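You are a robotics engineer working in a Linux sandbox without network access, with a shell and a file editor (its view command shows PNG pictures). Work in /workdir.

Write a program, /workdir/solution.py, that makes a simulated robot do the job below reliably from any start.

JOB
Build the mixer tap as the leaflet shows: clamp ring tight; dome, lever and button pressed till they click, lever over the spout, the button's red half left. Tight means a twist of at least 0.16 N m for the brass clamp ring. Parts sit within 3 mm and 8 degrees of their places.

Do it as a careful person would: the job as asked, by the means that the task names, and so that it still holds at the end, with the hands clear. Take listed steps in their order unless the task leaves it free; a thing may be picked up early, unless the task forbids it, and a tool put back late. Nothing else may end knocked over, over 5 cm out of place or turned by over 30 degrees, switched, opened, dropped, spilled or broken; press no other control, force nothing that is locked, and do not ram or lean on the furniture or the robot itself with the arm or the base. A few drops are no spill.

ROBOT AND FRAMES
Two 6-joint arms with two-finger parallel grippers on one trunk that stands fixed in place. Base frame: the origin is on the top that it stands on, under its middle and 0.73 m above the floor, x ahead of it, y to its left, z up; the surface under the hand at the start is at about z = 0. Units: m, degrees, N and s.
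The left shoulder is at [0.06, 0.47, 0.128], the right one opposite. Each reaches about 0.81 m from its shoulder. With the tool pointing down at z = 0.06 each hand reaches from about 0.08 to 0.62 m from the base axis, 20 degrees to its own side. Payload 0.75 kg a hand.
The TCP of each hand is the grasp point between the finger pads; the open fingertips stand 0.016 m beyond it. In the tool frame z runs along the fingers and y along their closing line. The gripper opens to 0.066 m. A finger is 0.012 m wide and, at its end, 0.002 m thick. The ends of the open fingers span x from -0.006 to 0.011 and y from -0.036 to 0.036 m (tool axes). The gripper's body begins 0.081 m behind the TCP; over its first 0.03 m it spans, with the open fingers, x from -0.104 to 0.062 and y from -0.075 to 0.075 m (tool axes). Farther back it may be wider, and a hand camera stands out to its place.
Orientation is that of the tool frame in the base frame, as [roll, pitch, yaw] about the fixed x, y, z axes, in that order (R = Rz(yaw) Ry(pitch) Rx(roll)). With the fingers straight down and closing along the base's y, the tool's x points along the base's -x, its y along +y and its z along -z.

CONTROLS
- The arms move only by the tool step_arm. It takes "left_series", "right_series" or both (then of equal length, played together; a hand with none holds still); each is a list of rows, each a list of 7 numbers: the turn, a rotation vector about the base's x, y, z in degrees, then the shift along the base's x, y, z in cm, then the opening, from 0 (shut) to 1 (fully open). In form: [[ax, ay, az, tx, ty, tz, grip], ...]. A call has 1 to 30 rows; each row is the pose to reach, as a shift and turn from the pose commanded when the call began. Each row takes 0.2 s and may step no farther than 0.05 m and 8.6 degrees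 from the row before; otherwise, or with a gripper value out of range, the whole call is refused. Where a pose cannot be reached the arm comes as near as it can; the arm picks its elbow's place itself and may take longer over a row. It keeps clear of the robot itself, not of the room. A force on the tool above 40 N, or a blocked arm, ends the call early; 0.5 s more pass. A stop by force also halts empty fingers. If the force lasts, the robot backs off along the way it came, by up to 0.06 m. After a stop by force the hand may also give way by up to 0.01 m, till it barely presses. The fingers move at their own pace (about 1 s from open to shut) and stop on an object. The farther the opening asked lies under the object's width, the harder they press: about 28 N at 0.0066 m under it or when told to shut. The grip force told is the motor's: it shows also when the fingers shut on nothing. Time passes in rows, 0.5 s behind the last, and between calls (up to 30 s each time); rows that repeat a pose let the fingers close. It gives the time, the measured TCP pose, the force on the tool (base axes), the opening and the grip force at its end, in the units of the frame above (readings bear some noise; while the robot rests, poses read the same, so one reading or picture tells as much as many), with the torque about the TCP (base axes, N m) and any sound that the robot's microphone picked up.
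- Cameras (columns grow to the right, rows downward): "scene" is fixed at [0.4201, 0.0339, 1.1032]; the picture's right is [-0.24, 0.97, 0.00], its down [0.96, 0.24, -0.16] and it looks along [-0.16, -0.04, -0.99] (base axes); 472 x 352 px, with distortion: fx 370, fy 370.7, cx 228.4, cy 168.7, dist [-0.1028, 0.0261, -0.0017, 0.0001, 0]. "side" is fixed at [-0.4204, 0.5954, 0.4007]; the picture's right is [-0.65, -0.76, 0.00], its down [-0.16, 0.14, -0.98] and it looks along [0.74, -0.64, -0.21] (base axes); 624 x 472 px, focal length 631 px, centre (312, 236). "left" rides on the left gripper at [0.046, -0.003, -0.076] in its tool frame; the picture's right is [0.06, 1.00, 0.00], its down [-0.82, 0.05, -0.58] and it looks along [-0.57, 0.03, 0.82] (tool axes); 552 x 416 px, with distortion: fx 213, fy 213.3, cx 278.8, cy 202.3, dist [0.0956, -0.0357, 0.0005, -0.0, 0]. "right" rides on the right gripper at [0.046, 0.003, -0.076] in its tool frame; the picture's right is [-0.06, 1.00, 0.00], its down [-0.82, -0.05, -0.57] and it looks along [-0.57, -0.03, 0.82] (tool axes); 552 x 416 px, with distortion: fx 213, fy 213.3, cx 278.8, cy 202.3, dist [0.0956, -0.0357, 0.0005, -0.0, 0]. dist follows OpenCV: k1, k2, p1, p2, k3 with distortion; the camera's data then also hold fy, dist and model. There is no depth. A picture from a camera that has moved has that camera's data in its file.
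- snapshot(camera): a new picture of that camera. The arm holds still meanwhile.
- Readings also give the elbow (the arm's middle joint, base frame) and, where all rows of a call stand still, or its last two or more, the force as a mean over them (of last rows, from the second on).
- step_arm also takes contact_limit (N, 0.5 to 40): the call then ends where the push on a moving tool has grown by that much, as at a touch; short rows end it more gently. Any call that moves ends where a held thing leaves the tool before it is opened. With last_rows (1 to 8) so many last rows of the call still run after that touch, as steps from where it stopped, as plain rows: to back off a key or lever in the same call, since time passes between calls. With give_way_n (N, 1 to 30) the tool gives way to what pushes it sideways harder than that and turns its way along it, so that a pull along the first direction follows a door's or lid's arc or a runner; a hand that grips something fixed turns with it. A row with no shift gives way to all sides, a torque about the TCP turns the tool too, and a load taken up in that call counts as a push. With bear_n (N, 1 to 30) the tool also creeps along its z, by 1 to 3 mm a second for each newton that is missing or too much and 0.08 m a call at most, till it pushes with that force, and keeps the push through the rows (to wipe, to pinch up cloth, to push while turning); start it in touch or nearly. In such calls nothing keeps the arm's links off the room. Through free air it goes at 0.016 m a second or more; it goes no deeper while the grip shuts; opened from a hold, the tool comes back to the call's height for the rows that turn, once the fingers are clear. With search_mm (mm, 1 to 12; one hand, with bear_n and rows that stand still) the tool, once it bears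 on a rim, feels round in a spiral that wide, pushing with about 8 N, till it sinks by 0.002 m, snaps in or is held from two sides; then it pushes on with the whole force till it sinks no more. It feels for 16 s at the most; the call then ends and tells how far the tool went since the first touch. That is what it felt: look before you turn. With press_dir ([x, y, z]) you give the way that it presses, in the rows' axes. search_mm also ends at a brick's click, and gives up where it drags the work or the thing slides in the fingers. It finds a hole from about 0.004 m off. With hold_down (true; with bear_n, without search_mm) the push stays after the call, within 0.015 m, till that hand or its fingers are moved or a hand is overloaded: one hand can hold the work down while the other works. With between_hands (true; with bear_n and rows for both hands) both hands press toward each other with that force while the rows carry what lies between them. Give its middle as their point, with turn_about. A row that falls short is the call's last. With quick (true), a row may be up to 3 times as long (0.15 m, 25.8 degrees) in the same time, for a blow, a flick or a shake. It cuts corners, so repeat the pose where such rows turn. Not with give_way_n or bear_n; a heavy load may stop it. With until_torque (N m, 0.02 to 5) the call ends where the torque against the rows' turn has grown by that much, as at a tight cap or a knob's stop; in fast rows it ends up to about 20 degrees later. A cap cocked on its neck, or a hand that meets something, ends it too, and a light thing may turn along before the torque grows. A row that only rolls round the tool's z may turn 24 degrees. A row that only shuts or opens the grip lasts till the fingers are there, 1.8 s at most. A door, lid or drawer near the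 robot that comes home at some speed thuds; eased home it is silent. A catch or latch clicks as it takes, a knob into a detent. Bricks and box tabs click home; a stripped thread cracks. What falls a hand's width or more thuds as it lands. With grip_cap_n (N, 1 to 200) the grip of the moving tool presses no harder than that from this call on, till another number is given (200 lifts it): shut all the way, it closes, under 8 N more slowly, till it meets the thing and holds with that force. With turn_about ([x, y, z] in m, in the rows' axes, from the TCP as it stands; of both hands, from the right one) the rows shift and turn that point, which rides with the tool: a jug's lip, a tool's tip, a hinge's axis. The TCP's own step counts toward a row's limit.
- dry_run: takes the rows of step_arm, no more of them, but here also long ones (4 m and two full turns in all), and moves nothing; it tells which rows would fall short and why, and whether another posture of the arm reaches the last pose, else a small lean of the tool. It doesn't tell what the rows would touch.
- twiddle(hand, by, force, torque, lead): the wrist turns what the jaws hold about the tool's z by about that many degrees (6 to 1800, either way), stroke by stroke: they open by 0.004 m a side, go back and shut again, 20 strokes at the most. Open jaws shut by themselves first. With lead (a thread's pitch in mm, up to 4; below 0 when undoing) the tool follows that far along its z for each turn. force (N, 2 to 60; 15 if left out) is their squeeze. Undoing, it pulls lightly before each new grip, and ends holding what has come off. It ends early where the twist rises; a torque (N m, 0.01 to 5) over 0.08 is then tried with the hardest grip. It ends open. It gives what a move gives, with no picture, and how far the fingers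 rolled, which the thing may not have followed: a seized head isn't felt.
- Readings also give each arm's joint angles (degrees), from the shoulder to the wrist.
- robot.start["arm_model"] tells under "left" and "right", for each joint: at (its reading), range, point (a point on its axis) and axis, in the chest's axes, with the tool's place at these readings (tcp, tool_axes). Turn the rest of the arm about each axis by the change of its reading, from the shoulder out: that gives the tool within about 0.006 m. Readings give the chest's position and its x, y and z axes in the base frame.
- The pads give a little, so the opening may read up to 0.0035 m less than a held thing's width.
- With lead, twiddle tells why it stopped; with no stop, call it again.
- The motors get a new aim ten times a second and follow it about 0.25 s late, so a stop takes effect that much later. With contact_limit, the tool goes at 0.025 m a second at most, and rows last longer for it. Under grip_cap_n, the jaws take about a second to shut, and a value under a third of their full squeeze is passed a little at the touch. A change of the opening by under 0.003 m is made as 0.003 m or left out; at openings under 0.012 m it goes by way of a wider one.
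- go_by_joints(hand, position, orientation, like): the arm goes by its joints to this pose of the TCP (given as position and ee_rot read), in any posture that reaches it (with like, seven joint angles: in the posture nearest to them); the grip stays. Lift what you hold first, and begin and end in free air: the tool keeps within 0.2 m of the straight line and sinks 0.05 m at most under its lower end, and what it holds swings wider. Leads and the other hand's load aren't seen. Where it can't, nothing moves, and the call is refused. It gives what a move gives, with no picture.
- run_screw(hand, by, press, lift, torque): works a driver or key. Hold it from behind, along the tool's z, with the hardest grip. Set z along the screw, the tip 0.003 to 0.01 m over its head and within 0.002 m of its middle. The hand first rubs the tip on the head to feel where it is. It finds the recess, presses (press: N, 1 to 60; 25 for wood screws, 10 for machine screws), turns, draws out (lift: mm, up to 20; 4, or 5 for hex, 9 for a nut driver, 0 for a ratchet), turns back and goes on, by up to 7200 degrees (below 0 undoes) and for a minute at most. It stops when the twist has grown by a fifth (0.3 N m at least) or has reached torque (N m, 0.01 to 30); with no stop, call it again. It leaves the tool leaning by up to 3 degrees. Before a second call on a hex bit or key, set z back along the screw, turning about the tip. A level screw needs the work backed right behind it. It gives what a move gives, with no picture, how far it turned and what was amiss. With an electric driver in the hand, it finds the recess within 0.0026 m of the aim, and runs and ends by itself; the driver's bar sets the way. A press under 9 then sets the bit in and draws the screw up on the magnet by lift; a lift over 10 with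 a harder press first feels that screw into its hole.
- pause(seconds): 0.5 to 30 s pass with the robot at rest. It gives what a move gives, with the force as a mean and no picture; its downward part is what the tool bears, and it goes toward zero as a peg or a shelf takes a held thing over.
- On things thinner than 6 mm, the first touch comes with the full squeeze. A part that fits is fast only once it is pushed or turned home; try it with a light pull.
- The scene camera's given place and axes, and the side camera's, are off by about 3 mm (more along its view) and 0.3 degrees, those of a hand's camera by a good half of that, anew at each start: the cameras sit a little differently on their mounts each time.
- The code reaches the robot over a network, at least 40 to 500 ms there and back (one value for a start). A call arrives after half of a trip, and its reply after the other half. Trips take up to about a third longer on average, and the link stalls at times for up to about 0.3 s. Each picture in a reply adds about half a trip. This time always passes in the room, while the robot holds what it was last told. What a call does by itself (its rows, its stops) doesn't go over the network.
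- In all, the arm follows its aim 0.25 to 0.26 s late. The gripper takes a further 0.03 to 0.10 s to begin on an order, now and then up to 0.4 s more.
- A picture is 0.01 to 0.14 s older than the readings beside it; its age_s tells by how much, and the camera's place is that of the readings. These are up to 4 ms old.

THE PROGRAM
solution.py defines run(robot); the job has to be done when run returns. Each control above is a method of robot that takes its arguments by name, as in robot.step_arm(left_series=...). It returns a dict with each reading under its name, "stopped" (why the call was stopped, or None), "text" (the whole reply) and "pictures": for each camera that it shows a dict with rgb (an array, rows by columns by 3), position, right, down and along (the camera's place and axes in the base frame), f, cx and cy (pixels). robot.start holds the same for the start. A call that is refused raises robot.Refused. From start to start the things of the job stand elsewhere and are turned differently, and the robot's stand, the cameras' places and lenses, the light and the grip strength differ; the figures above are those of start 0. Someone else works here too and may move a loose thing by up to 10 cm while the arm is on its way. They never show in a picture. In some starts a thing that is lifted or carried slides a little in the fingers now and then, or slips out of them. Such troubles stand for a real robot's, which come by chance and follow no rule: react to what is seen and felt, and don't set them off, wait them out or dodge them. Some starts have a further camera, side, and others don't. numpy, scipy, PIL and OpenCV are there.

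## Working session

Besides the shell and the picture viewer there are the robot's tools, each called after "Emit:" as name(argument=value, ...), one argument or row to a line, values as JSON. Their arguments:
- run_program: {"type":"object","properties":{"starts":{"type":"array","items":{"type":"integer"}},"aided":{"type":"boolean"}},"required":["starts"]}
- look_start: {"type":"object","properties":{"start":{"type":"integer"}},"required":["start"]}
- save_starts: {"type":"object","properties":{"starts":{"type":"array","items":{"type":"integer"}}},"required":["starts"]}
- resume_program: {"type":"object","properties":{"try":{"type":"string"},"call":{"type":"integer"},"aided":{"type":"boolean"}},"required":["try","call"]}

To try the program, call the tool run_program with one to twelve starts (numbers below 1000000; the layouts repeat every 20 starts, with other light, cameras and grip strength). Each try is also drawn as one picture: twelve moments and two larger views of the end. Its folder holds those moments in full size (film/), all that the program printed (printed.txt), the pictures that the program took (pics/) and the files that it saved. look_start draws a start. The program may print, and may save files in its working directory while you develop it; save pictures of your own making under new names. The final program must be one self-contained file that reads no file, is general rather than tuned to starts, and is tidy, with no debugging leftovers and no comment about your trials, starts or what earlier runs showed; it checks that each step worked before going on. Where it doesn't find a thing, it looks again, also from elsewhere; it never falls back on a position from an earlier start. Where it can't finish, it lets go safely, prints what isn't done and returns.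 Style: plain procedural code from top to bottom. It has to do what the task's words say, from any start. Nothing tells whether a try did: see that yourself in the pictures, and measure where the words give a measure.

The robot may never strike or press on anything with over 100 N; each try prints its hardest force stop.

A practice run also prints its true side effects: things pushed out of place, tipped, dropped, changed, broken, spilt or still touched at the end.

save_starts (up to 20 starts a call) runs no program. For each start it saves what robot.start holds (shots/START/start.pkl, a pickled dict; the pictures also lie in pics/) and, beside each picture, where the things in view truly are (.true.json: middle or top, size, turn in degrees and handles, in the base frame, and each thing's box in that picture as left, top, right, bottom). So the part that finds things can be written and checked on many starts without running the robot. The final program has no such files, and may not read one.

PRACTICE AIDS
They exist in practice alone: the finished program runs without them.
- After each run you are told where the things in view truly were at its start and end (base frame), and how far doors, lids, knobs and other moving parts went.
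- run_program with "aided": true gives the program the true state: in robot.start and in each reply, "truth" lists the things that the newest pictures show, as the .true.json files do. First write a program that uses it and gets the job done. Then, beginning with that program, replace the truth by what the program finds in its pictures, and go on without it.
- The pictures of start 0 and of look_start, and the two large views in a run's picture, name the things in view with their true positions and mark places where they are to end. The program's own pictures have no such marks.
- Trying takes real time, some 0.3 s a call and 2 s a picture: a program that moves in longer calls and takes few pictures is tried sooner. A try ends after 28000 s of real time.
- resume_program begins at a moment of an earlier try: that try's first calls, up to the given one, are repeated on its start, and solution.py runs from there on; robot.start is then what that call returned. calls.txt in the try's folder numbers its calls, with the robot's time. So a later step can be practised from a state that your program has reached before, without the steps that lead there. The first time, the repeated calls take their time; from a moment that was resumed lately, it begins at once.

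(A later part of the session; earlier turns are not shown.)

```bash
cd /workdir && cat dev/d_plan.py dev/e_find.py
```

```text
# ---------------------------------------------------------------- keeping clear

def block(frame, x, y, half_x, half_y, rounding, top):
    """An obstacle that stands on the table: a box with rounded corners."""
    return [*apply(frame, [x, y, 0])[:2], heading(frame), half_x, half_y, rounding, top]


def robot_blocks(arms):
    """The table, the camera mast with its foot, and the arms' bases."""
    base = np.eye(4)
    return [block(base, 0, 0, 9, 9, 0, 0), block(base, 0, 0, 0, 0, 0.052, 0.06), block(base, 0, 0, 0, 0, 0.045, 0.11),
            block(base, -0.08, 0, 0.075, 0, 0.028, 1)] + [block(base, *arm["points"][0][:2], 0, 0, 0.1, 0.2) for arm in arms]


def tap_blocks(tap):
    """The board, the spout, the body and the rod's tube."""
    return [block(tap, -0.02, 0, 0.085, 0.1, 0, BOARD_TOP), block(tap, -0.07, 0, 0.052, 0.016, 0, 0.085),
            block(tap, 0, 0, 0, 0, 0.0275, 0.1), block(tap, 0.05, 0, 0, 0, 0.007, 0.06)]


def obstacles(room, without=None):
    blocks = room["fixtures"] + room["stands"]
    for name, pose in room["places"].items():
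        if name != without:
            blocks += outline_blocks(PARTS[name]["model"], pose)
    return np.array(blocks)


def outline_blocks(model, pose):
    if tilt(pose) > 15 * DEG:
        corners = apply(pose, model["corners"])
        (x, y), (long, wide), angle = cv2.minAreaRect(corners[:, :2].astype(np.float32))
        return [[x, y, angle * DEG, long / 2, wide / 2, 0, corners[:, 2].max()]]
    blocks = [block(pose, 0, 0, 0, 0, radius, pose[2, 3] + top + 3 * MM) for radius, _, top in model["walls"]]
    return blocks + [block(pose, 0, slab[:, 0].mean(), slab[:, 1].max(), np.ptp(slab[:, 0]) / 2, 0,
                           pose[2, 3] + slab[:, 3].max()) for slab in model["slabs"]]


def gaps(blocks, balls):
    """How near some balls (x, y, z, radius) come to each obstacle."""
    x, y, yaw, half_x, half_y, rounding, top = blocks.T
    east, north = balls[:, :1] - x, balls[:, 1:2] - y
    along = np.abs(east * np.cos(yaw) + north * np.sin(yaw)) - half_x
    across = np.abs(north * np.cos(yaw) - east * np.sin(yaw)) - half_y
    beside = np.hypot(np.maximum(along, 0), np.maximum(across, 0)) + np.minimum(np.maximum(along, across), 0)
    return (np.maximum(beside - rounding, balls[:, 2:3] - top) - balls[:, 3:]).min(0)


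def hand_balls(width):
    """The hand as balls in the tool's frame."""
    balls = []
    for back in (0, 8, 16, 26, 38, 50, 65, 80):
        low, high, thick = (np.interp(back, [0, 50, 95], sizes) for sizes in ([-2, -24, -20], [9, 24, 20], [2, 23, 25]))
        balls += [[x, side * (width / MM / 2 + y), 16 - back, 0] for side in (-1, 1)
                  for x in (low, (low + high) / 2, high) for y in (0.1 * back, thick)]
    balls += [[x, y, -96, 15] for x in (-12, 12) for y in range(-60, 61, 20)] + [[48, 0, -84, 15]]
    balls += [[x, y, -108, 20] for x in (-84, -55) for y in (-10, 10)] + [[0, 0, z, 42] for z in (-140, -180, -220)]
    return np.array(balls) * MM


def carried(balls, pose):
    return np.c_[apply(pose, balls[:, :3]), balls[:, 3]]


def strain(arm, blocks, balls, pose, rise):
    """How awkward it is to take this pose and rise from it; infinite where it can't be done."""
    stretch = max(np.linalg.norm(to_wrist(arm, raised(pose, up))) for up in (0, rise))
    if stretch > 0.595:
        return np.inf
    placed = carried(balls, pose)
    tips = balls[:, 2] > 0
    near_tips = gaps(blocks, placed[tips])
    near = min(gaps(blocks, placed[~tips]).min(), near_tips[blocks[:, 6] > placed[:, 2].min()].min(initial=1))
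    if near_tips.min() < -0.5 * MM or near < 2 * MM:
        return np.inf
    joints = joints_for(arm, pose, 10 * DEG)
    if joints is None:
        return np.inf
    return (max(0, stretch - 0.56) / 0.025) ** 2 + (max(0, 0.02 - near) / 0.01) ** 2 \
        + (tilt(pose @ DOWN) / (28 * DEG)) ** 2 + 0.3 * (joints[5] / np.pi) ** 2


def plan(room, without, width, grips, source, goals, arms=None):
    """The easiest arm, grip and goal. Grips are tool poses in the part's frame; the source and
    each goal are a pose of the part and how far it has to rise there."""
    blocks, balls = obstacles(room, without), hand_balls(width)
    least, best = np.inf, None
    for arm in arms or room["arms"]:
        known = {}
        for grip in grips:
            first = 0.4 * arm["parked"] + (strain(arm, blocks, balls, source[0] @ grip, source[1]) if source else 0)
            for goal, rise in goals:
                if first < least:
                    key = tuple(np.rint((goal @ grip).ravel() * 999.7).astype(int))
                    if key not in known:
                        known[key] = strain(arm, blocks, balls, goal @ grip, rise)
                    if first + known[key] < least:
                        least, best = first + known[key], (arm, grip, goal)
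    if best is None:
        raise Setback("no hand can get at it")
    trace("plan", best[0]["name"], least, "lean", tilt(best[1] @ DOWN) / DEG, "yaws", source and heading(source[0] @ best[1]) / DEG, heading(best[2] @ best[1]) / DEG)
    return best


def within_reach(arm, pose):
    """The pose, leaning outward as far as it takes to reach it in comfort."""
    towards = bearing(arm, pose[:3, 3])
    for _ in range(20):
        if np.linalg.norm(to_wrist(arm, pose)) < 0.578:
            break
        pose = nudged(pose, np.array([0, 0, 0, np.sin(towards), -np.cos(towards), 0]) * 2 * DEG)
    return pose


def drawn_in(arm, pose):
    """A pose high up between this one and the shoulder."""
    towards = bearing(arm, pose[:3, 3])
    out = pose.copy()
    out[:3, 3] = arm["points"][1] + [0.31 * np.cos(towards), 0.31 * np.sin(towards), 0.11]
    return out


def travel(room, arm, pose, without=None):
    """Moves the hand to a pose by a way that is clear, once the other hand is out of it."""
    for other in room["arms"]:
        if other is not arm and not other["parked"]:
            park(room, other)
    go_round(room, arm, pose, without)
    arm["parked"] = False


def go_round(room, arm, pose, without=None):
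    blocks, balls = obstacles(room, without), hand_balls(max(arm["width"], arm["grip"] * 0.066))
    if arm["held"]:
        corners = apply(arm["held"]["pose"], PARTS[arm["held"]["name"]]["model"]["corners"])
        balls = np.vstack([balls, np.c_[corners, np.zeros(len(corners))]])
    here = true_pose(arm)
    wanted = min(0.015, *(gaps(blocks, carried(balls, end)).min() - 2 * MM for end in (here, pose)))
    top = max(here[2, 3], pose[2, 3])
    leaving = [[], [at_height(here, top)], [at_height(here, top + 0.05)], [drawn_in(arm, here)],
               [raised(here, 0.05), drawn_in(arm, here)]]
    arriving = [[], [at_height(pose, top)], [at_height(pose, top + 0.05)], [drawn_in(arm, pose)],
                [drawn_in(arm, pose), raised(pose, 0.05)]]
    widest, best = min(wanted, 2 * MM) - 1e-6, None
    for i, k in sorted(np.ndindex(5, 5), key=sum):
        route = [fine_joints(arm)] + [joints_for(arm, within_reach(arm, stop)) for stop in leaving[i] + arriving[k]]
        route.append(joints_for(arm, pose))
        if any(joints is None for joints in route):
            continue
        gap = min(gaps(blocks, carried(balls, true_pose(arm, read, a + (b - a) * count / 16))).min()
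                  for a, b in zip(route, route[1:]) for count, read in enumerate(way_between(arm, a, b, 16)))
        if gap > widest:
            widest, best = gap, route
        if gap >= wanted:
            break
    if best is None:
        raise Setback("no clear way")
    for joints in best[1:]:
        drive(arm, joints)


def park(room, arm):
    arm["grip"] = 1.0
    point = arm["points"][1] + [0.27, -0.03 * arm["side"], 0.14]
    go_round(room, arm, hand_down(point, bearing(arm, point)))
    arm["parked"] = True


# ---------------------------------------------------------------- finding things

TABLE_X, TABLE_Y = (-0.18, 0.63), (-0.52, 0.53)   # where things are looked for
MARGIN = 0.007   # of bare table or wood that is expected round a part
TAP_OUTLINE = [((-26, 26, 18, 112), (26, 26, 18, 112)), ((-122, 17, 62, 85), (0, 17, 62, 85)),
               ((0, 7, 18, 60), (57, 7, 18, 60))]   # body, spout and the rod's tube, as slabs
ROD_IN_STAND, STAND_TOP = 0.004, 0.034   # the heights of the rod's foot and of its stand


def tints(view):
    """How much lighter, warmer and greener each pixel is than the table round it, as logarithms."""
    logs = np.log(cv2.GaussianBlur(view["rgb"], (0, 0), 0.6) + 8)
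    values = logs @ np.array([[1 / 3, 1, -0.5], [1 / 3, 0, 1], [1 / 3, -1, -0.5]], np.float32)
    coarse = cv2.resize(values, None, fx=0.25, fy=0.25, interpolation=cv2.INTER_AREA)
    lit = coarse[..., 0] > np.log(50)
    table = np.median(coarse[lit & (coarse[..., 1] < np.percentile(coarse[lit, 1], 15))], axis=0)
    weights = np.all(np.abs(coarse - table) < [0.7, 0.14, 0.05], axis=2).astype(np.float32)
    local = (cv2.GaussianBlur(coarse * weights[..., None], (0, 0), 5) + 1e-3 * table) \
        / (cv2.GaussianBlur(weights, (0, 0), 5)[..., None] + 1e-3)
    return values - cv2.resize(local, values.shape[1::-1])


def ramp(values, none, full):
    return np.clip((values - none) / (full - none), 0, 1)


def colours_in(view):
    """For each colour, how far each pixel has it; for PLAIN, how far it has any of the others."""
    if "colours" not in view:
        light, warm, green = np.moveaxis(tints(view), 2, 0)
        dull = ramp(ndimage.maximum_filter(warm, 3), 0.55, 0.42) * ramp(np.abs(green), 0.09, 0.05)
        glare = ramp(light, 0.35, 0.5) * ramp(ndimage.maximum_filter(green, 41 if "tool" in view else 7), 0.09, 0.14)
        colours = {RED: ramp(green, -0.08, -0.28) * ramp(warm, 0.1, 0.35), BLUE: ramp(warm + green, -0.06, -0.25),
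                   BRASS: np.maximum(ramp(green, 0.08, 0.16), glare),
                   DARK: ramp(np.minimum(warm, 0.25) - light, 0.25, 0.55) * ramp(warm, 0.7, 0.5),
                   GREY: np.maximum(ramp(warm, 0.06, 0.16) * ramp(light, -0.25, -0.05), ramp(light, 0.25, 0.45)) * dull}
        colours[PLAIN] = np.max(list(colours.values()), axis=0)
        colours[SHINY] = np.maximum(colours[GREY], colours[DARK])
        colours["wood"] = ramp(warm, 0.4, 0.6) * ramp(np.abs(green - 0.06), 0.08, 0.04)
        colours["table"] = ramp(np.abs(warm), 0.16, 0.06) * ramp(np.abs(light), 0.6, 0.3)
        colours["seen"] = np.ones_like(light)
        if "tool" in view:
            free = ~behind_fingers(view, np.indices(light.shape[::-1]).T)
            colours = {name: shown * free for name, shown in colours.items()}
        view["colours"] = colours
    return view["colours"]


def cleared(room, view, others=()):
    """The view with the tap, and these other parts, blanked out."""
    outlines = [apply(room["tap"] @ spin(-90 * DEG), slab_corners(slab) * MM) for slab in TAP_OUTLINE]
    outlines += [apply(pose, PARTS[name]["model"]["corners"]) for name, pose in room["places"].items()
                 if name in others or name in room["done"]]
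    covered = np.zeros(view["rgb"].shape[:2], np.uint8)
    for points in outlines:
        pixels = project(view, points)
        if (pixels[:, 0] > -999).any():
            cv2.fillConvexPoly(covered, cv2.convexHull(np.int32(np.rint(pixels[pixels[:, 0] > -999]))), 1)
    free = ndimage.maximum_filter(covered, 3) == 0
    return dict(view, colours={name: shown * free for name, shown in colours_in(view).items()})


def share_of(view, colour, points):
    """How much of a colour the view shows at a two-dimensional array of points."""
    return np.nan_to_num(sample(colours_in(view)[colour], project(view, points))).mean()


def ground_grid(frame, half, cell):
    steps = np.arange(-round(half / cell), round(half / cell) + 1) * cell
    return apply(frame, np.stack(np.meshgrid(steps, steps, [0.0]), -1)[:, :, 0])


def stencil(model, pose, eye, centre, cell):
    """The part's colours as eye sees them against a level grid round centre, with a PLAIN margin."""
    faces = apply(pose, model["faces"])
    ways = faces.mean(1) - eye
    normals = np.cross(faces[:, 2] - faces[:, 0], faces[:, 3] - faces[:, 1])
    facing = (normals * ways).sum(1)
    mirrors_ceiling = ways[:, 2] * (normals ** 2).sum(1) > 2 * facing * normals[:, 2]
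    colours = np.where((model["colours"] == ANY) & mirrors_ceiling, GREY, model["colours"])
    cast = (eye - centre + (faces - eye) * (centre[2] - eye[2]) / (faces[..., 2:] - eye[2]))[..., :2] / cell
    half = int(np.abs(cast).max() + MARGIN / cell) + 1
    image = np.zeros((2 * half + 1, 2 * half + 1), np.uint8)
    cast = np.rint((cast + half) * 16).astype(np.int32)
    for k in np.argsort(-np.linalg.norm(ways, axis=1)):
        if facing[k] < 0:
            cv2.fillConvexPoly(image, cast[k], int(colours[k]), shift=4)
    image[ndimage.binary_fill_holes(image) & (image == PLAIN)] = model["hole"]
    beside = cv2.distanceTransform(np.uint8(image == PLAIN), cv2.DIST_L2, 3)
    image[(beside > MARGIN / cell) | (beside > 0) & (beside < 1.5)] = ANY
    return image


def likeness(view, model, pose, reach=0.0, margin=True):
    """How well the picture shows the part's colours (1 at best), with bare ground round it if margin,
    at each place of a grid round the pose; and those places."""
    eye, middle = view["pose"][:3, 3], apply(pose, model["middle"])
    cell = min(np.linalg.norm(eye - middle) / view["focal"][0], 1.5 * MM)
    image = stencil(model, pose, eye, middle, cell)
    steps = round(reach / cell)
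    pixels = project(view, ground_grid(shift(*middle), (steps + len(image) // 2) * cell, cell))

    def overlap(colour, area):
        shown = np.nan_to_num(sample(colours_in(view)[colour], pixels))
        return cv2.matchTemplate(shown, np.float32(area), cv2.TM_CCORR).ravel()

    body = (image != PLAIN) & (image != ANY)
    scores = sum(overlap(colour, image == colour) for colour in np.unique(image[body]))
    scores = scores / np.maximum(overlap("seen", body), 0.6 * body.sum() + 1)
    if margin:
        scores -= overlap(PLAIN, image == PLAIN) / (image == PLAIN).sum()
    return scores, ground_grid(shift(*pose[:3, 3]), steps * cell, cell).reshape(-1, 3)


def find_patch(view, evidence, height, inner, outer):
    """The frame in which the evidence is highest in an inner rectangle and lowest in the rest of an
    outer one (each as two corners), on a level at that height; and the contrast between them."""
    cell, best = 0.004, (-np.inf, None)
    half = np.abs(outer).max()
    spots = ground_grid(np.eye(4), half, cell)[..., :2]
    inside, around = (np.all((spots > low) & (spots < high), axis=2) for low, high in (inner, outer))
    around &= ~inside
    weights = np.float32(inside / inside.sum() - around / around.sum())
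    for yaw in np.arange(-30, 31, 1.5) * DEG:
        frame = shift(0.35, 0, height) @ spin(yaw)
        shown = np.nan_to_num(sample(evidence, project(view, ground_grid(frame, 0.32 + half, cell))))
        scores = cv2.matchTemplate(shown, weights, cv2.TM_CCORR).ravel()
        if scores.max() > best[0]:
            best = scores.max(), shift(*ground_grid(frame, 0.32, cell).reshape(-1, 3)[scores.argmax()]) @ spin(yaw)
    return at_height(best[1], 0), best[0]


def find_tap(view):
    """The tap's frame by its board; None if the view does not show it."""
    low, high = np.array([BOARD_X, BOARD_Y]).T
    tap, contrast = find_patch(view, colours_in(view)["wood"] - colours_in(view)["table"], BOARD_TOP,
                               (low, high), (low - 0.023, high + 0.023))
    if contrast < 0.6:
        return None
    guess = inverse(tap) @ view["pose"]
    spread = leeway((4, 4, 3), (0.1, 0.1, 2))
    spread[:3, 5] = np.cross([0, 0, spread[5, 5]], guess[:3, 3])
    pose, _, _, count = fit_board(view, guess, spread @ spread.T)
    trace("tap", contrast, count)
    tap = view["pose"] @ inverse(pose)
    return shift(*tap[:2, 3]) @ spin(heading(tap)) if count >= 35 else None


def find_leaflet(view):
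    """The leaflet, which leans back from its foot, as obstacles; none if the view does not show it."""
    foot, contrast = find_patch(view, colours_in(view)[GREY] - colours_in(view)["table"], 0.0,
                                ((0, -0.21), (0.02, 0.21)), ((-0.02, -0.26), (0.02, 0.26)))
    trace("leaflet", contrast, foot[:2, 3] / MM, heading(foot) / DEG)
    return [block(foot, 0.1 + back, 0, 0.1, 0.215, 0, 1.43 * back + 0.02)
            for back in np.arange(0, 0.19, 0.015)] if contrast > 0.9 else []


def ground_at(room, points):
    x, y, _ = apply(inverse(room["tap"]), points).T
    return BOARD_TOP * ((x > BOARD_X[0]) & (x < BOARD_X[1]) & (y > BOARD_Y[0]) & (y < BOARD_Y[1]))


def on_even_ground(room, name, pose):
    corners = apply(pose, PARTS[name]["model"]["corners"])
    corners = corners[corners[:, 2] < corners[:, 2].min() + BOARD_TOP]
    clear = not room["stands"] or gaps(np.array(room["stands"]), np.c_[corners[:, :2], 0 * corners[:, :2]]).min() > 0
    return (clear or name == "waste rod") and len(set(ground_at(room, corners))) == 1 and lowest(name, pose) < 2 * BOARD_TOP


def rest_poses(name, angles):
    """The part on the ground at these tilts and in every direction, its middle over the origin."""
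    model, poses = PARTS[name]["model"], []
    for angle in angles:
        for yaw in ALL_ROUND if name in ("lever", "button") or 0 < angle < np.pi else [0.0]:
            pose = spin(yaw) @ turn([0, angle, 0]) @ shift(*-model["middle"])
            poses.append(raised(pose, ROD_IN_STAND * (name == "waste rod" and angle == 0) - lowest(name, pose)))
    return poses


def lowest(name, pose):
    return apply(pose, PARTS[name]["model"]["corners"])[:, 2].min()


def highest(name, pose):
    return apply(pose, PARTS[name]["model"]["corners"])[:, 2].max()


def middle_of(name, pose):
    return apply(pose, PARTS[name]["model"]["middle"])


def best_match(room, view, name, poses, point, reach):
    """The likeness and the pose of what looks most like the part near a point."""
    best = (-1.0, None)
    for level in set(ground_at(room, ground_grid(shift(*point), reach, reach).reshape(-1, 3))):
        for pose in poses:
            start = shift(*point[:2], level) @ pose
            scores, places = likeness(view, PARTS[name]["model"], start, reach)
            scores[ground_at(room, places - pose[:3, 3]) != level] = -1
            if scores.max() > best[0]:
                best = scores.max(), shift(*(places[scores.argmax()] - start[:3, 3])) @ start
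    return best


def sightings(room, view, name, angles):
    """What may be the part, at one of these tilts, anywhere in the view: the likeliest first."""
    found, poses, eye = [], rest_poses(name, angles), view["pose"][:3, 3]
    for x in np.arange(*TABLE_X, 0.08):
        for y in np.arange(*TABLE_Y, 0.08):
            shown, table = (share_of(view, key, ground_grid(shift(x, y), 0.06, 0.003)) for key in (PLAIN, "table"))
            if shown > 0.002 and np.hypot(x - eye[0], y - eye[1]) < 1.3 * eye[2] \
                    and (table > 0.1 or ground_at(room, [x, y, 0])):
                found.append(best_match(room, view, name, poses, np.array([x, y, 0]), 0.041))
    return sorted((one for one in found if one[0] > 0.25), key=lambda one: -one[0])


def find_stands(room, view):
    """The small wooden stands beside the board, as low obstacles."""
    spots = ground_grid(shift(0.25, 0, 0.005), 0.5, 0.002)
    pixels = project(view, spots)
    wood, table = (np.nan_to_num(sample(colours_in(view)[key], pixels)) for key in ("wood", "table"))
    labels, count = ndimage.label(ndimage.binary_closing(wood > 0.5, iterations=2))
    stands = []
    for label in range(1, count + 1):
        area = ndimage.binary_fill_holes(labels == label) if 150 < (labels == label).sum() < 900 else None
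        if area is not None and wood[area].mean() > 0.8 \
                and table[ndimage.binary_dilation(area, iterations=7) & ~area].mean() > 0.15:
            (x, y), (long, wide), angle = cv2.minAreaRect(spots[area][:, :2].astype(np.float32))
            stands.append([x, y, angle * DEG, long / 2, wide / 2, 0, 0.012])
    return stands


def red_side(view, pose):
    """The button's pose, turned so that its red half lies where the view shows it."""
    angles = np.arange(0, 360, 6) * DEG
    points = np.array([np.c_[radius * np.cos(angles), radius * np.sin(angles), 0 * angles + 14] for radius in (3, 4, 5, 6)])
    pixels = project(view, apply(pose, points * MM))
    redness = np.nan_to_num(sample(colours_in(view)[RED] - colours_in(view)[BLUE], pixels)).sum(0)
    return pose @ spin(np.arctan2(-redness @ np.sin(angles), -redness @ np.cos(angles)))


def lug_signs(view, pose, yaws):
    """For each of these turns of the cartridge, how clearly the view shows its blue lug (or not)."""
    lug = np.array([[x, y, z] for x in (-2, 0, 2) for y, z in ((19, 20), (20.5, 19), (20.5, 16), (20.5, 13))]) * MM
    signs = []
    for yaw in yaws:
        turned = pose @ spin(yaw - heading(pose))
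        shown = ~hidden_by(CARTRIDGE, apply(inverse(turned), view["pose"][:3, 3]), lug)
        blue = np.nan_to_num(sample(colours_in(view)[BLUE], project(view, apply(turned, lug[None]))))[0]
        signs.append(((blue - 0.3) * shown).mean())
    return np.array(signs)
```

```bash
cd /workdir && sed -n 1,330p dev/g_steps.py
```

```text
# ---------------------------------------------------------------- the parts and how they are handled

def part(model, sure, pad, width, squeeze, over, gate, inside, release, seat, yaw=None, x=0.0, press=None):
    """How a part is handled, from millimetres and newtons.

    sure: the likeness from which it counts as seen. pad, width, squeeze: the height on it, the width and
    the force of the grip. Heights of its foot on the tap: over what is there already, at the gate where it
    has to be lined up, where it is surely inside, where it is let go, and in its seat. yaw, x: its turn
    (None if it is round) and its place. press: the opening and the height at which fingertips push it home."""
    return dict(model=model, sure=sure, pad=pad * MM, width=width * MM, squeeze=squeeze, over=over * MM,
                gate=gate * MM, inside=inside * MM, release=release * MM, seat=seat * MM, yaw=yaw, x=x * MM,
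                press=press and np.array(press) * MM)


PARTS = {
    "foot seal": part(SEAL, 0.62, 7, 34, 6, 112, 112, 113, 108, 82),
    "cartridge": part(CARTRIDGE, 0.6, 52, 9, 60, 119, 119, 106, 90, 90, yaw=-90 * DEG, press=(2, 62)),
    "clamp ring": part(RING, 0.37, 9, 48, 60, 152, 119, 115.5, 111, 106),
    "dome": part(DOME, 0.5, 11, 54, 60, 152, 127, 123.5, 101, 100, press=(33, 35)),
    "limiter ring": part(LIMITER, 0.42, 6.5, 23.5, 20, 152, 152, 148.5, 139, 134),
    "lever": part(LEVER, 0.6, 9, 44, 60, 152, 146, 142.5, 136, 135, yaw=-90 * DEG, press=(9, 30)),
    "button": part(BUTTON, 0.3, 10, 18, 60, 165, 165, 163.5, 159, 159, yaw=-90 * DEG, press=(4, 14)),
    "waste rod": part(ROD, 0.65, 83, 14, 60, 62, 60, 56.5, 42, 18, x=50),
}
CLICKING = ("dome", "lever", "button")
# The parts that go on another part: which, and at what height on it.
GUIDES = {"clamp ring": ("cartridge", 0.043), "button": ("lever", 0.03)}
PAD = np.array([0.003, 0, 0.012])   # where the fingers touch, in the tool's frame
ALL_ROUND = np.arange(0, 360, 15) * DEG
LEANS = np.array([0, 10, -10, 18, -18, 25, -25, 31, 37]) * DEG
FALLEN = 35 * DEG


def grips_at(height, yaws, leans):
    return [hand_down([0, 0, height], yaw) @ turn([0, -lean, 0]) @ shift(*-PAD) for lean in leans for yaw in yaws]


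def grip_yaws(name):
    """From which sides the fingers can take the part: by the flats of a stem, or beside a lever's arm."""
    if name == "cartridge":
        return ALL_ROUND[::6]
    return ALL_ROUND[np.abs(np.sin(ALL_ROUND)) > 0.8] if name == "lever" else ALL_ROUND


def seat_of(room, name, height="seat"):
    spec = PARTS[name]
    return room["tap"] @ shift(spec["x"], 0, spec[height]) @ spin(spec["yaw"] or 0.0)


def turning_of(name):
    """How far, in degrees, a fit may turn the part about its axis."""
    return 5 if name in ("lever", "cartridge") else 0.1


# ---------------------------------------------------------------- looking

def look_at(room, point, distance=0.12, leans=(0, 18, 35)):
    """A view of a point, from another side than the last ones, by the hand that gets there best; and that hand."""
    used = [yaw for spot, yaw in room["looks"][-3:] if np.linalg.norm(spot - point) < 0.03]
    yaws = [yaw for yaw in ALL_ROUND if all(abs(wrapped(yaw - old)) > 50 * DEG for old in used)]
    poses = [hand_down([0, 0, 0], yaw) @ turn([0, -lean * DEG, 0]) @ shift(0.3 * distance - 0.02, 0, -distance)
             for lean in leans for yaw in yaws]
    looks, room["looks"] = room["looks"], []
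    arm, pose, _ = plan(room, None, 0.066, poses, (shift(*point), 0), [(shift(*point), 0)])
    room["looks"] = looks + [(point, heading(pose))]
    arm["grip"] = 1.0
    travel(room, arm, shift(*point) @ pose)
    return look(arm), arm


def look_at_tap(arm):
    """A view near the tap, and what has to be added to the hand's pose to match it."""
    view = look(arm)
    sight_board(arm, view)
    return view, view["tool"] @ inverse(true_pose(arm))


def look_from_above(room):
    """The scene camera's view with both hands out of the way."""
    for arm in room["arms"]:
        if not arm["parked"]:
            park(room, arm)
    view = as_view(room["robot"].snapshot(camera="scene")["pictures"]["scene"])
    view["pose"] = room["scene offset"] @ view["pose"]
    return view


def calibrate(room, arm):
    """Has the arm look at its fingers, and at the tap's board from several sides."""
    sight_fingers(arm, look(arm))
    seen = 0
    for x, y, z, yaw in ((-0.02, 0.05, 0.24, 90), (-0.04, 0.04, 0.17, 45), (0, 0.03, 0.17, 135),
                         (0, 0, 0.2, 180), (-0.02, 0.1, 0.16, 90), (0, 0, 0.17, 20)):
        pose = within_reach(arm, room["tap"] @ hand_down([x, y * arm["side"], z], -yaw * arm["side"] * DEG))
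        if np.isfinite(strain(arm, obstacles(room), hand_balls(0.066), pose, 0)):
            travel(room, arm, pose)
            seen += sight_board(arm, look(arm))
    trace("calibrated", seen, arm["fix"][14:16] / MM, arm["fix"][16] / DEG)
    if seen < 3:
        raise Setback("the tap's board is not seen")


def survey(room):
    """Finds the tap, calibrates both arms on it, and notes what stands on the table."""
    scene = look_from_above(room)
    views = [scene] + [as_view(room["robot"].start["pictures"][arm["name"]]) for arm in room["arms"]]
    taps = [find_tap(view) for view in views]
    if all(tap is None for tap in taps):
        raise Setback("the tap is not seen")
    room["tap"][:] = next(tap for tap in taps if tap is not None)
    fixed = robot_blocks(room["arms"])
    room["fixtures"] = fixed + tap_blocks(room["tap"]) + find_leaflet(scene)
    left, right = room["arms"]
    calibrate(room, right)
    room["tap"][:] = inverse(footing(right, right["fix"])) @ room["tap"]
    right["fix"][14:] = 0
    if taps[0] is not None:
        room["scene offset"] = room["tap"] @ inverse(taps[0])
    scene["pose"] = room["scene offset"] @ scene["pose"]
    room["fixtures"] = fixed + tap_blocks(room["tap"]) + find_leaflet(scene)
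    calibrate(room, left)
    room["stands"] = find_stands(room, cleared(room, scene))
    for name in ("clamp ring", "limiter ring", "dome", "lever", "cartridge", "foot seal", "button"):
        for score, pose in sightings(room, cleared(room, scene, room["places"]), name, [0])[:1]:
            trace("survey", name, score, vs(name, pose))
            if score > PARTS[name]["sure"]:
                room["places"][name] = pose
    locate(room, "waste rod")


def refine(room, view, name, pose):
    """The pose of a part that rests near this pose, perhaps leaning on something; and the edges' share."""
    model = PARTS[name]["model"]
    turning = 5 if FALLEN < tilt(pose) < np.pi - FALLEN else turning_of(name)
    others = [] if on_even_ground(room, name, pose) else [raised(pose, 0.002)]
    pose, share = best_fit(view, model, pose, leeway((2, 2, 0.3), (0.3, 0.3, turning)), others,
                           leeway((3, 3, 4), (12, 12, turning)), model["middle"][2])
    return red_side(view, pose) if name == "button" and tilt(pose) < FALLEN else pose, share


def sight_part(room, view, name, pose):
    """The part's pose in a close view, where it was seen at this pose a moment ago."""
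    scores, places = likeness(cleared(room, view), PARTS[name]["model"], pose, 0.012)
    if lowest(name, pose) < 2 * BOARD_TOP:
        if scores.max() < 0.8 * PARTS[name]["sure"]:
            raise Setback("it has moved")
        pose = shift(*(places[scores.argmax()] - pose[:3, 3])) @ pose
    pose, share = refine(room, view, name, pose)
    trace("sight", scores.max(), share, vs(name, pose))
    return pose


def inspect(room, name, point):
    """The part's pose if a close look finds it near the point. Notes what stands round it, too."""
    view, spec = look_at(room, point)[0], PARTS[name]
    others = [other for other in list(PARTS)[:-1] if other != name and other not in room["done"]]
    for other in others:
        score, pose = best_match(room, cleared(room, view), other, rest_poses(other, [0]), point, 0.09)
        if score > PARTS[other]["sure"] + 0.15:
            room["places"][other] = pose
    view, found = cleared(room, view, room["places"]), []
    for angle in [0.0, *spec["model"]["rests"]]:
        score, pose = best_match(room, view, name, rest_poses(name, [angle]), point, 0.045)
        if score > spec["sure"] and (name != "waste rod" or angle or in_stand(room, view, pose)):
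            pose, share = refine(room, view, name, pose)
            trace("inspect", name, angle / DEG, score, share, "tilt", tilt(pose) / DEG, vs(name, pose))
            if share > (0.38 if angle else 0.25):
                found.append((score + share + 0.1 * (angle == 0), pose))
    return max(found, key=lambda one: one[0])[1] if found else None


def in_stand(room, view, pose):
    wood = share_of(view, "wood", ground_grid(at_height(pose, STAND_TOP), 0.01, 0.002))
    return wood > 0.4 and not ground_at(room, pose[:3, 3])


def leads(room, name, last):
    """Points where the part may be: where it was last, then what the scene camera and the hands see."""
    if name == "waste rod":
        yield from (np.array([*stand[:2], 0.06]) for stand in list(room["stands"]))
    if last is not None:
        yield last
    spots = [np.array([x, y, 0]) for x in (-0.1, 0.1, 0.28, 0.46) for y in (-0.35, -0.14, 0.14, 0.35)]
    spots.sort(key=lambda spot: np.linalg.norm(spot - (0 if last is None else last)))
    for spot in [None] + spots:
        try:
            view = look_from_above(room) if spot is None else look_at(room, spot, 0.21)[0]
        except Setback:
            continue
        view, rests = cleared(room, view, room["places"]), list(PARTS[name]["model"]["rests"])
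        if name == "waste rod":
            yield from (np.array([*stand[:2], 0.06]) for stand in find_stands(room, view))
        for score, pose in sightings(room, view, name, rests + [0] * (name != "waste rod"))[:3]:
            trace("lead", score, pose[:3, 3] / MM)
            if score > 0.85 * PARTS[name]["sure"]:
                yield middle_of(name, pose)


def locate(room, name):
    """Finds the part on the table, passing over what has been taken for it again and again in vain."""
    last, tried = room["places"].pop(name, None), []
    for point in leads(room, name, None if last is None else middle_of(name, last)):
        if sum(np.linalg.norm(point[:2] - other) < 0.02 for other in tried) > 1:
            continue
        tried.append(point[:2])
        try:
            pose = inspect(room, name, point)
        except Setback:
            continue
        if pose is not None and sum(apart(pose, earlier) < 0.012 for earlier in room["found"][-4:]) < 4:
            room["found"].append(pose)
            room["places"][name] = pose
            if name == "waste rod" and tilt(pose) < FALLEN:
                stand = shift(*pose[:2, 3]) @ spin(heading(room["tap"]))
                room["stands"] = [one for one in room["stands"] if np.linalg.norm(one[:2] - pose[:2, 3]) > 0.03] \
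                    + [block(stand, 0, 0, 0.014, 0.014, 0, STAND_TOP), block(stand, 0, 0, 0.014, 0.024, 0, 0.004)]
            return pose
    room["lost"].append(name)
    room["found"] = []
    raise Setback("it is nowhere to be seen")


def find_lug(room, pose):
    """The cartridge's pose with its true turn, for which a hand goes round it till the lug shows."""
    turns = np.arange(0, 360, 3) * DEG
    signs = 0 * turns
    for _ in range(5):
        view = look_at(room, middle_of("cartridge", pose), 0.1, (18, 30))[0]
        pose = room["places"]["cartridge"] = sight_part(room, view, "cartridge", pose)
        signs += ndimage.uniform_filter1d(lug_signs(view, pose, turns), 3, mode="wrap")
        pose = pose @ spin(turns[signs.argmax()] - heading(pose))
        rival = signs[np.abs(wrapped(turns - heading(pose))) > 35 * DEG].max()
        trace("lug", signs.max(), rival, vs("cartridge", pose))
        if signs.max() > max(0.45, rival + 0.35):
            return refine(room, view, "cartridge", pose)[0]
    raise Setback("its lug is not seen")


def perches(room, view, name):
    """Guesses at how the part may sit cocked on the tap."""
    model, gate = PARTS[name]["model"], seat_of(room, name, "gate")
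    for lean in np.array([0, 18, 36]) * DEG:
        for way in ALL_ROUND[::3] if lean else [0]:
            step = [0, 0, -0.5 * np.sin(lean) * model["walls"][0, 0], lean * np.cos(way), lean * np.sin(way), 0]
            pose = nudged(gate @ shift(*model["middle"]), np.array(step)) @ shift(*-model["middle"])
            scores, places = likeness(view, model, pose, 0.014, margin=False)
            yield shift(*(places[scores.argmax()] - pose[:3, 3])) @ pose


def sight_on_tap(room, name):
    """The part's pose if it is on the tap, however badly; else None."""
    spec, seat, turning = PARTS[name], seat_of(room, name), turning_of(name)
    resting = at_height(seat, spec["release"]) if name in ("foot seal", "clamp ring") else seat
    view, arm = look_at(room, middle_of(name, resting), 0.04 + spec["model"]["middle"][2], (0, -15, 15, -30))
    sight_board(arm, view)
    view["in the way"] = [(BODY, room["tap"])]
    straight = [at_height(seat, z) for z in np.arange(spec["seat"] + 0.003, spec["gate"] + 0.002, 0.005)]
    for guesses, enough in ((straight, 0.27), (perches(room, view, name), 0.48)):
        pose, share = best_fit(view, spec["model"], resting, leeway((0.8, 0.8, 2.5), (1, 1, turning)), guesses,
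                               leeway((3, 3, 3), (8, 8, 2 * turning)), spec["model"]["middle"][2])
        pose = red_side(view, pose) if name == "button" else pose
        shown = likeness(view, spec["model"], pose, margin=False)[0][0]
        if name == "lever":
            shown -= likeness(view, LIMITER, room["places"]["limiter ring"], margin=False)[0][0]
        trace("on tap", shown, share, difference(pose, seat) / np.repeat([MM, DEG], 3), vs(name, pose))
        if share > enough and shown > enough + 0.1:
            return pose
        if name == "foot seal" and share_of(view, DARK, ground_grid(seat_of(room, name, "gate"), 0.012, 0.001)) > 0.15:
            return seat
    return None


# ---------------------------------------------------------------- handling

def take(room, arm, name, grip, width):
    """Picks the part up from where it was seen last, by a grip of that width."""
    spec, pose = PARTS[name], room["places"][name]
    clear = highest(name, pose) - apply(pose @ grip, [0, 0, FINGERTIP])[2]
    arm["grip"] = min(1.0, (width + 0.02) / 0.066)
    travel(room, arm, raised(pose @ grip, clear + 0.035))
    for above in (clear + 0.008, min(clear, 0.008)):
        pose = room["places"][name] = sight_part(room, look(arm), name, pose)
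        move(arm, raised(pose @ grip, above + 0.003), 0.012)
        settle(arm, raised(pose @ grip, above), near=1.2 * MM, level=5 * MM)
    settle(arm, pose @ grip, near=0.9 * MM, tries=5)
    pose = room["places"][name] = sight_part(room, look(arm), name, pose)
    if np.linalg.norm(difference(true_pose(arm), pose @ grip)[:3]) > 0.004:
        raise Setback("the fingers did not get round it")
    held = inverse(true_pose(arm)) @ pose
    held[1, 3] -= apply(held @ grip, PAD)[1]
    set_grip(arm, 0, grip_cap_n=spec["squeeze"])
    arm["held"] = dict(name=name, pose=held, anchor=held, width=width, pad=apply(grip, PAD)[2])
    del room["places"][name]
    check_held(arm)
    rise = 0.045 if lowest(name, pose) < 2 * BOARD_TOP else spec["over"] + 0.012 - pose[2, 3]
    move(arm, raised(true_pose(arm), rise), 0.015)
    sight_held(arm, look(arm))


def check_held(arm):
    if not 0.75 * arm["held"]["width"] - 1 * MM < arm["width"] < arm["held"]["width"] + 4 * MM:
        raise Setback("it is not in the fingers")


def held_pose(arm):
    return true_pose(arm) @ arm["held"]["pose"]


def sight_held(arm, view):
    """Finds how the part lies in the fingers now."""
    check_held(arm)
    held = arm["held"]
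    guess = view["tool"] @ held["anchor"]
    frame = guess @ spin(np.arctan2(-held["anchor"][1, 0], held["anchor"][1, 1]))   # y along the closing line
    turning = 4 if held["name"] == "lever" else 0.1
    pose, share = best_fit(view, PARTS[held["name"]]["model"], guess, leeway((0.7, 0.5, 2), (1, 1.3, turning), frame),
                           [guess, view["tool"] @ held["pose"]], leeway((4, 0.6, 4), (1.5, 8, 2 * turning), frame), held["pad"])
    if held["name"] == "button" and tilt(pose) < FALLEN:
        pose = red_side(view, pose)
    trace("held", share, difference(pose, guess) / np.repeat([MM, DEG], 3), vs(held["name"], pose))
    if share > 0.35:
        held["pose"] = inverse(view["tool"]) @ pose
        if np.any(np.abs(difference(pose, guess)) > np.repeat([3 * MM, 3 * DEG], 3)):
            held["anchor"] = held["pose"]


def line_up(room, arm, goal):
    """Brings the held part to the goal, by the look of both. Gives the goal as the arm reckons it."""
```

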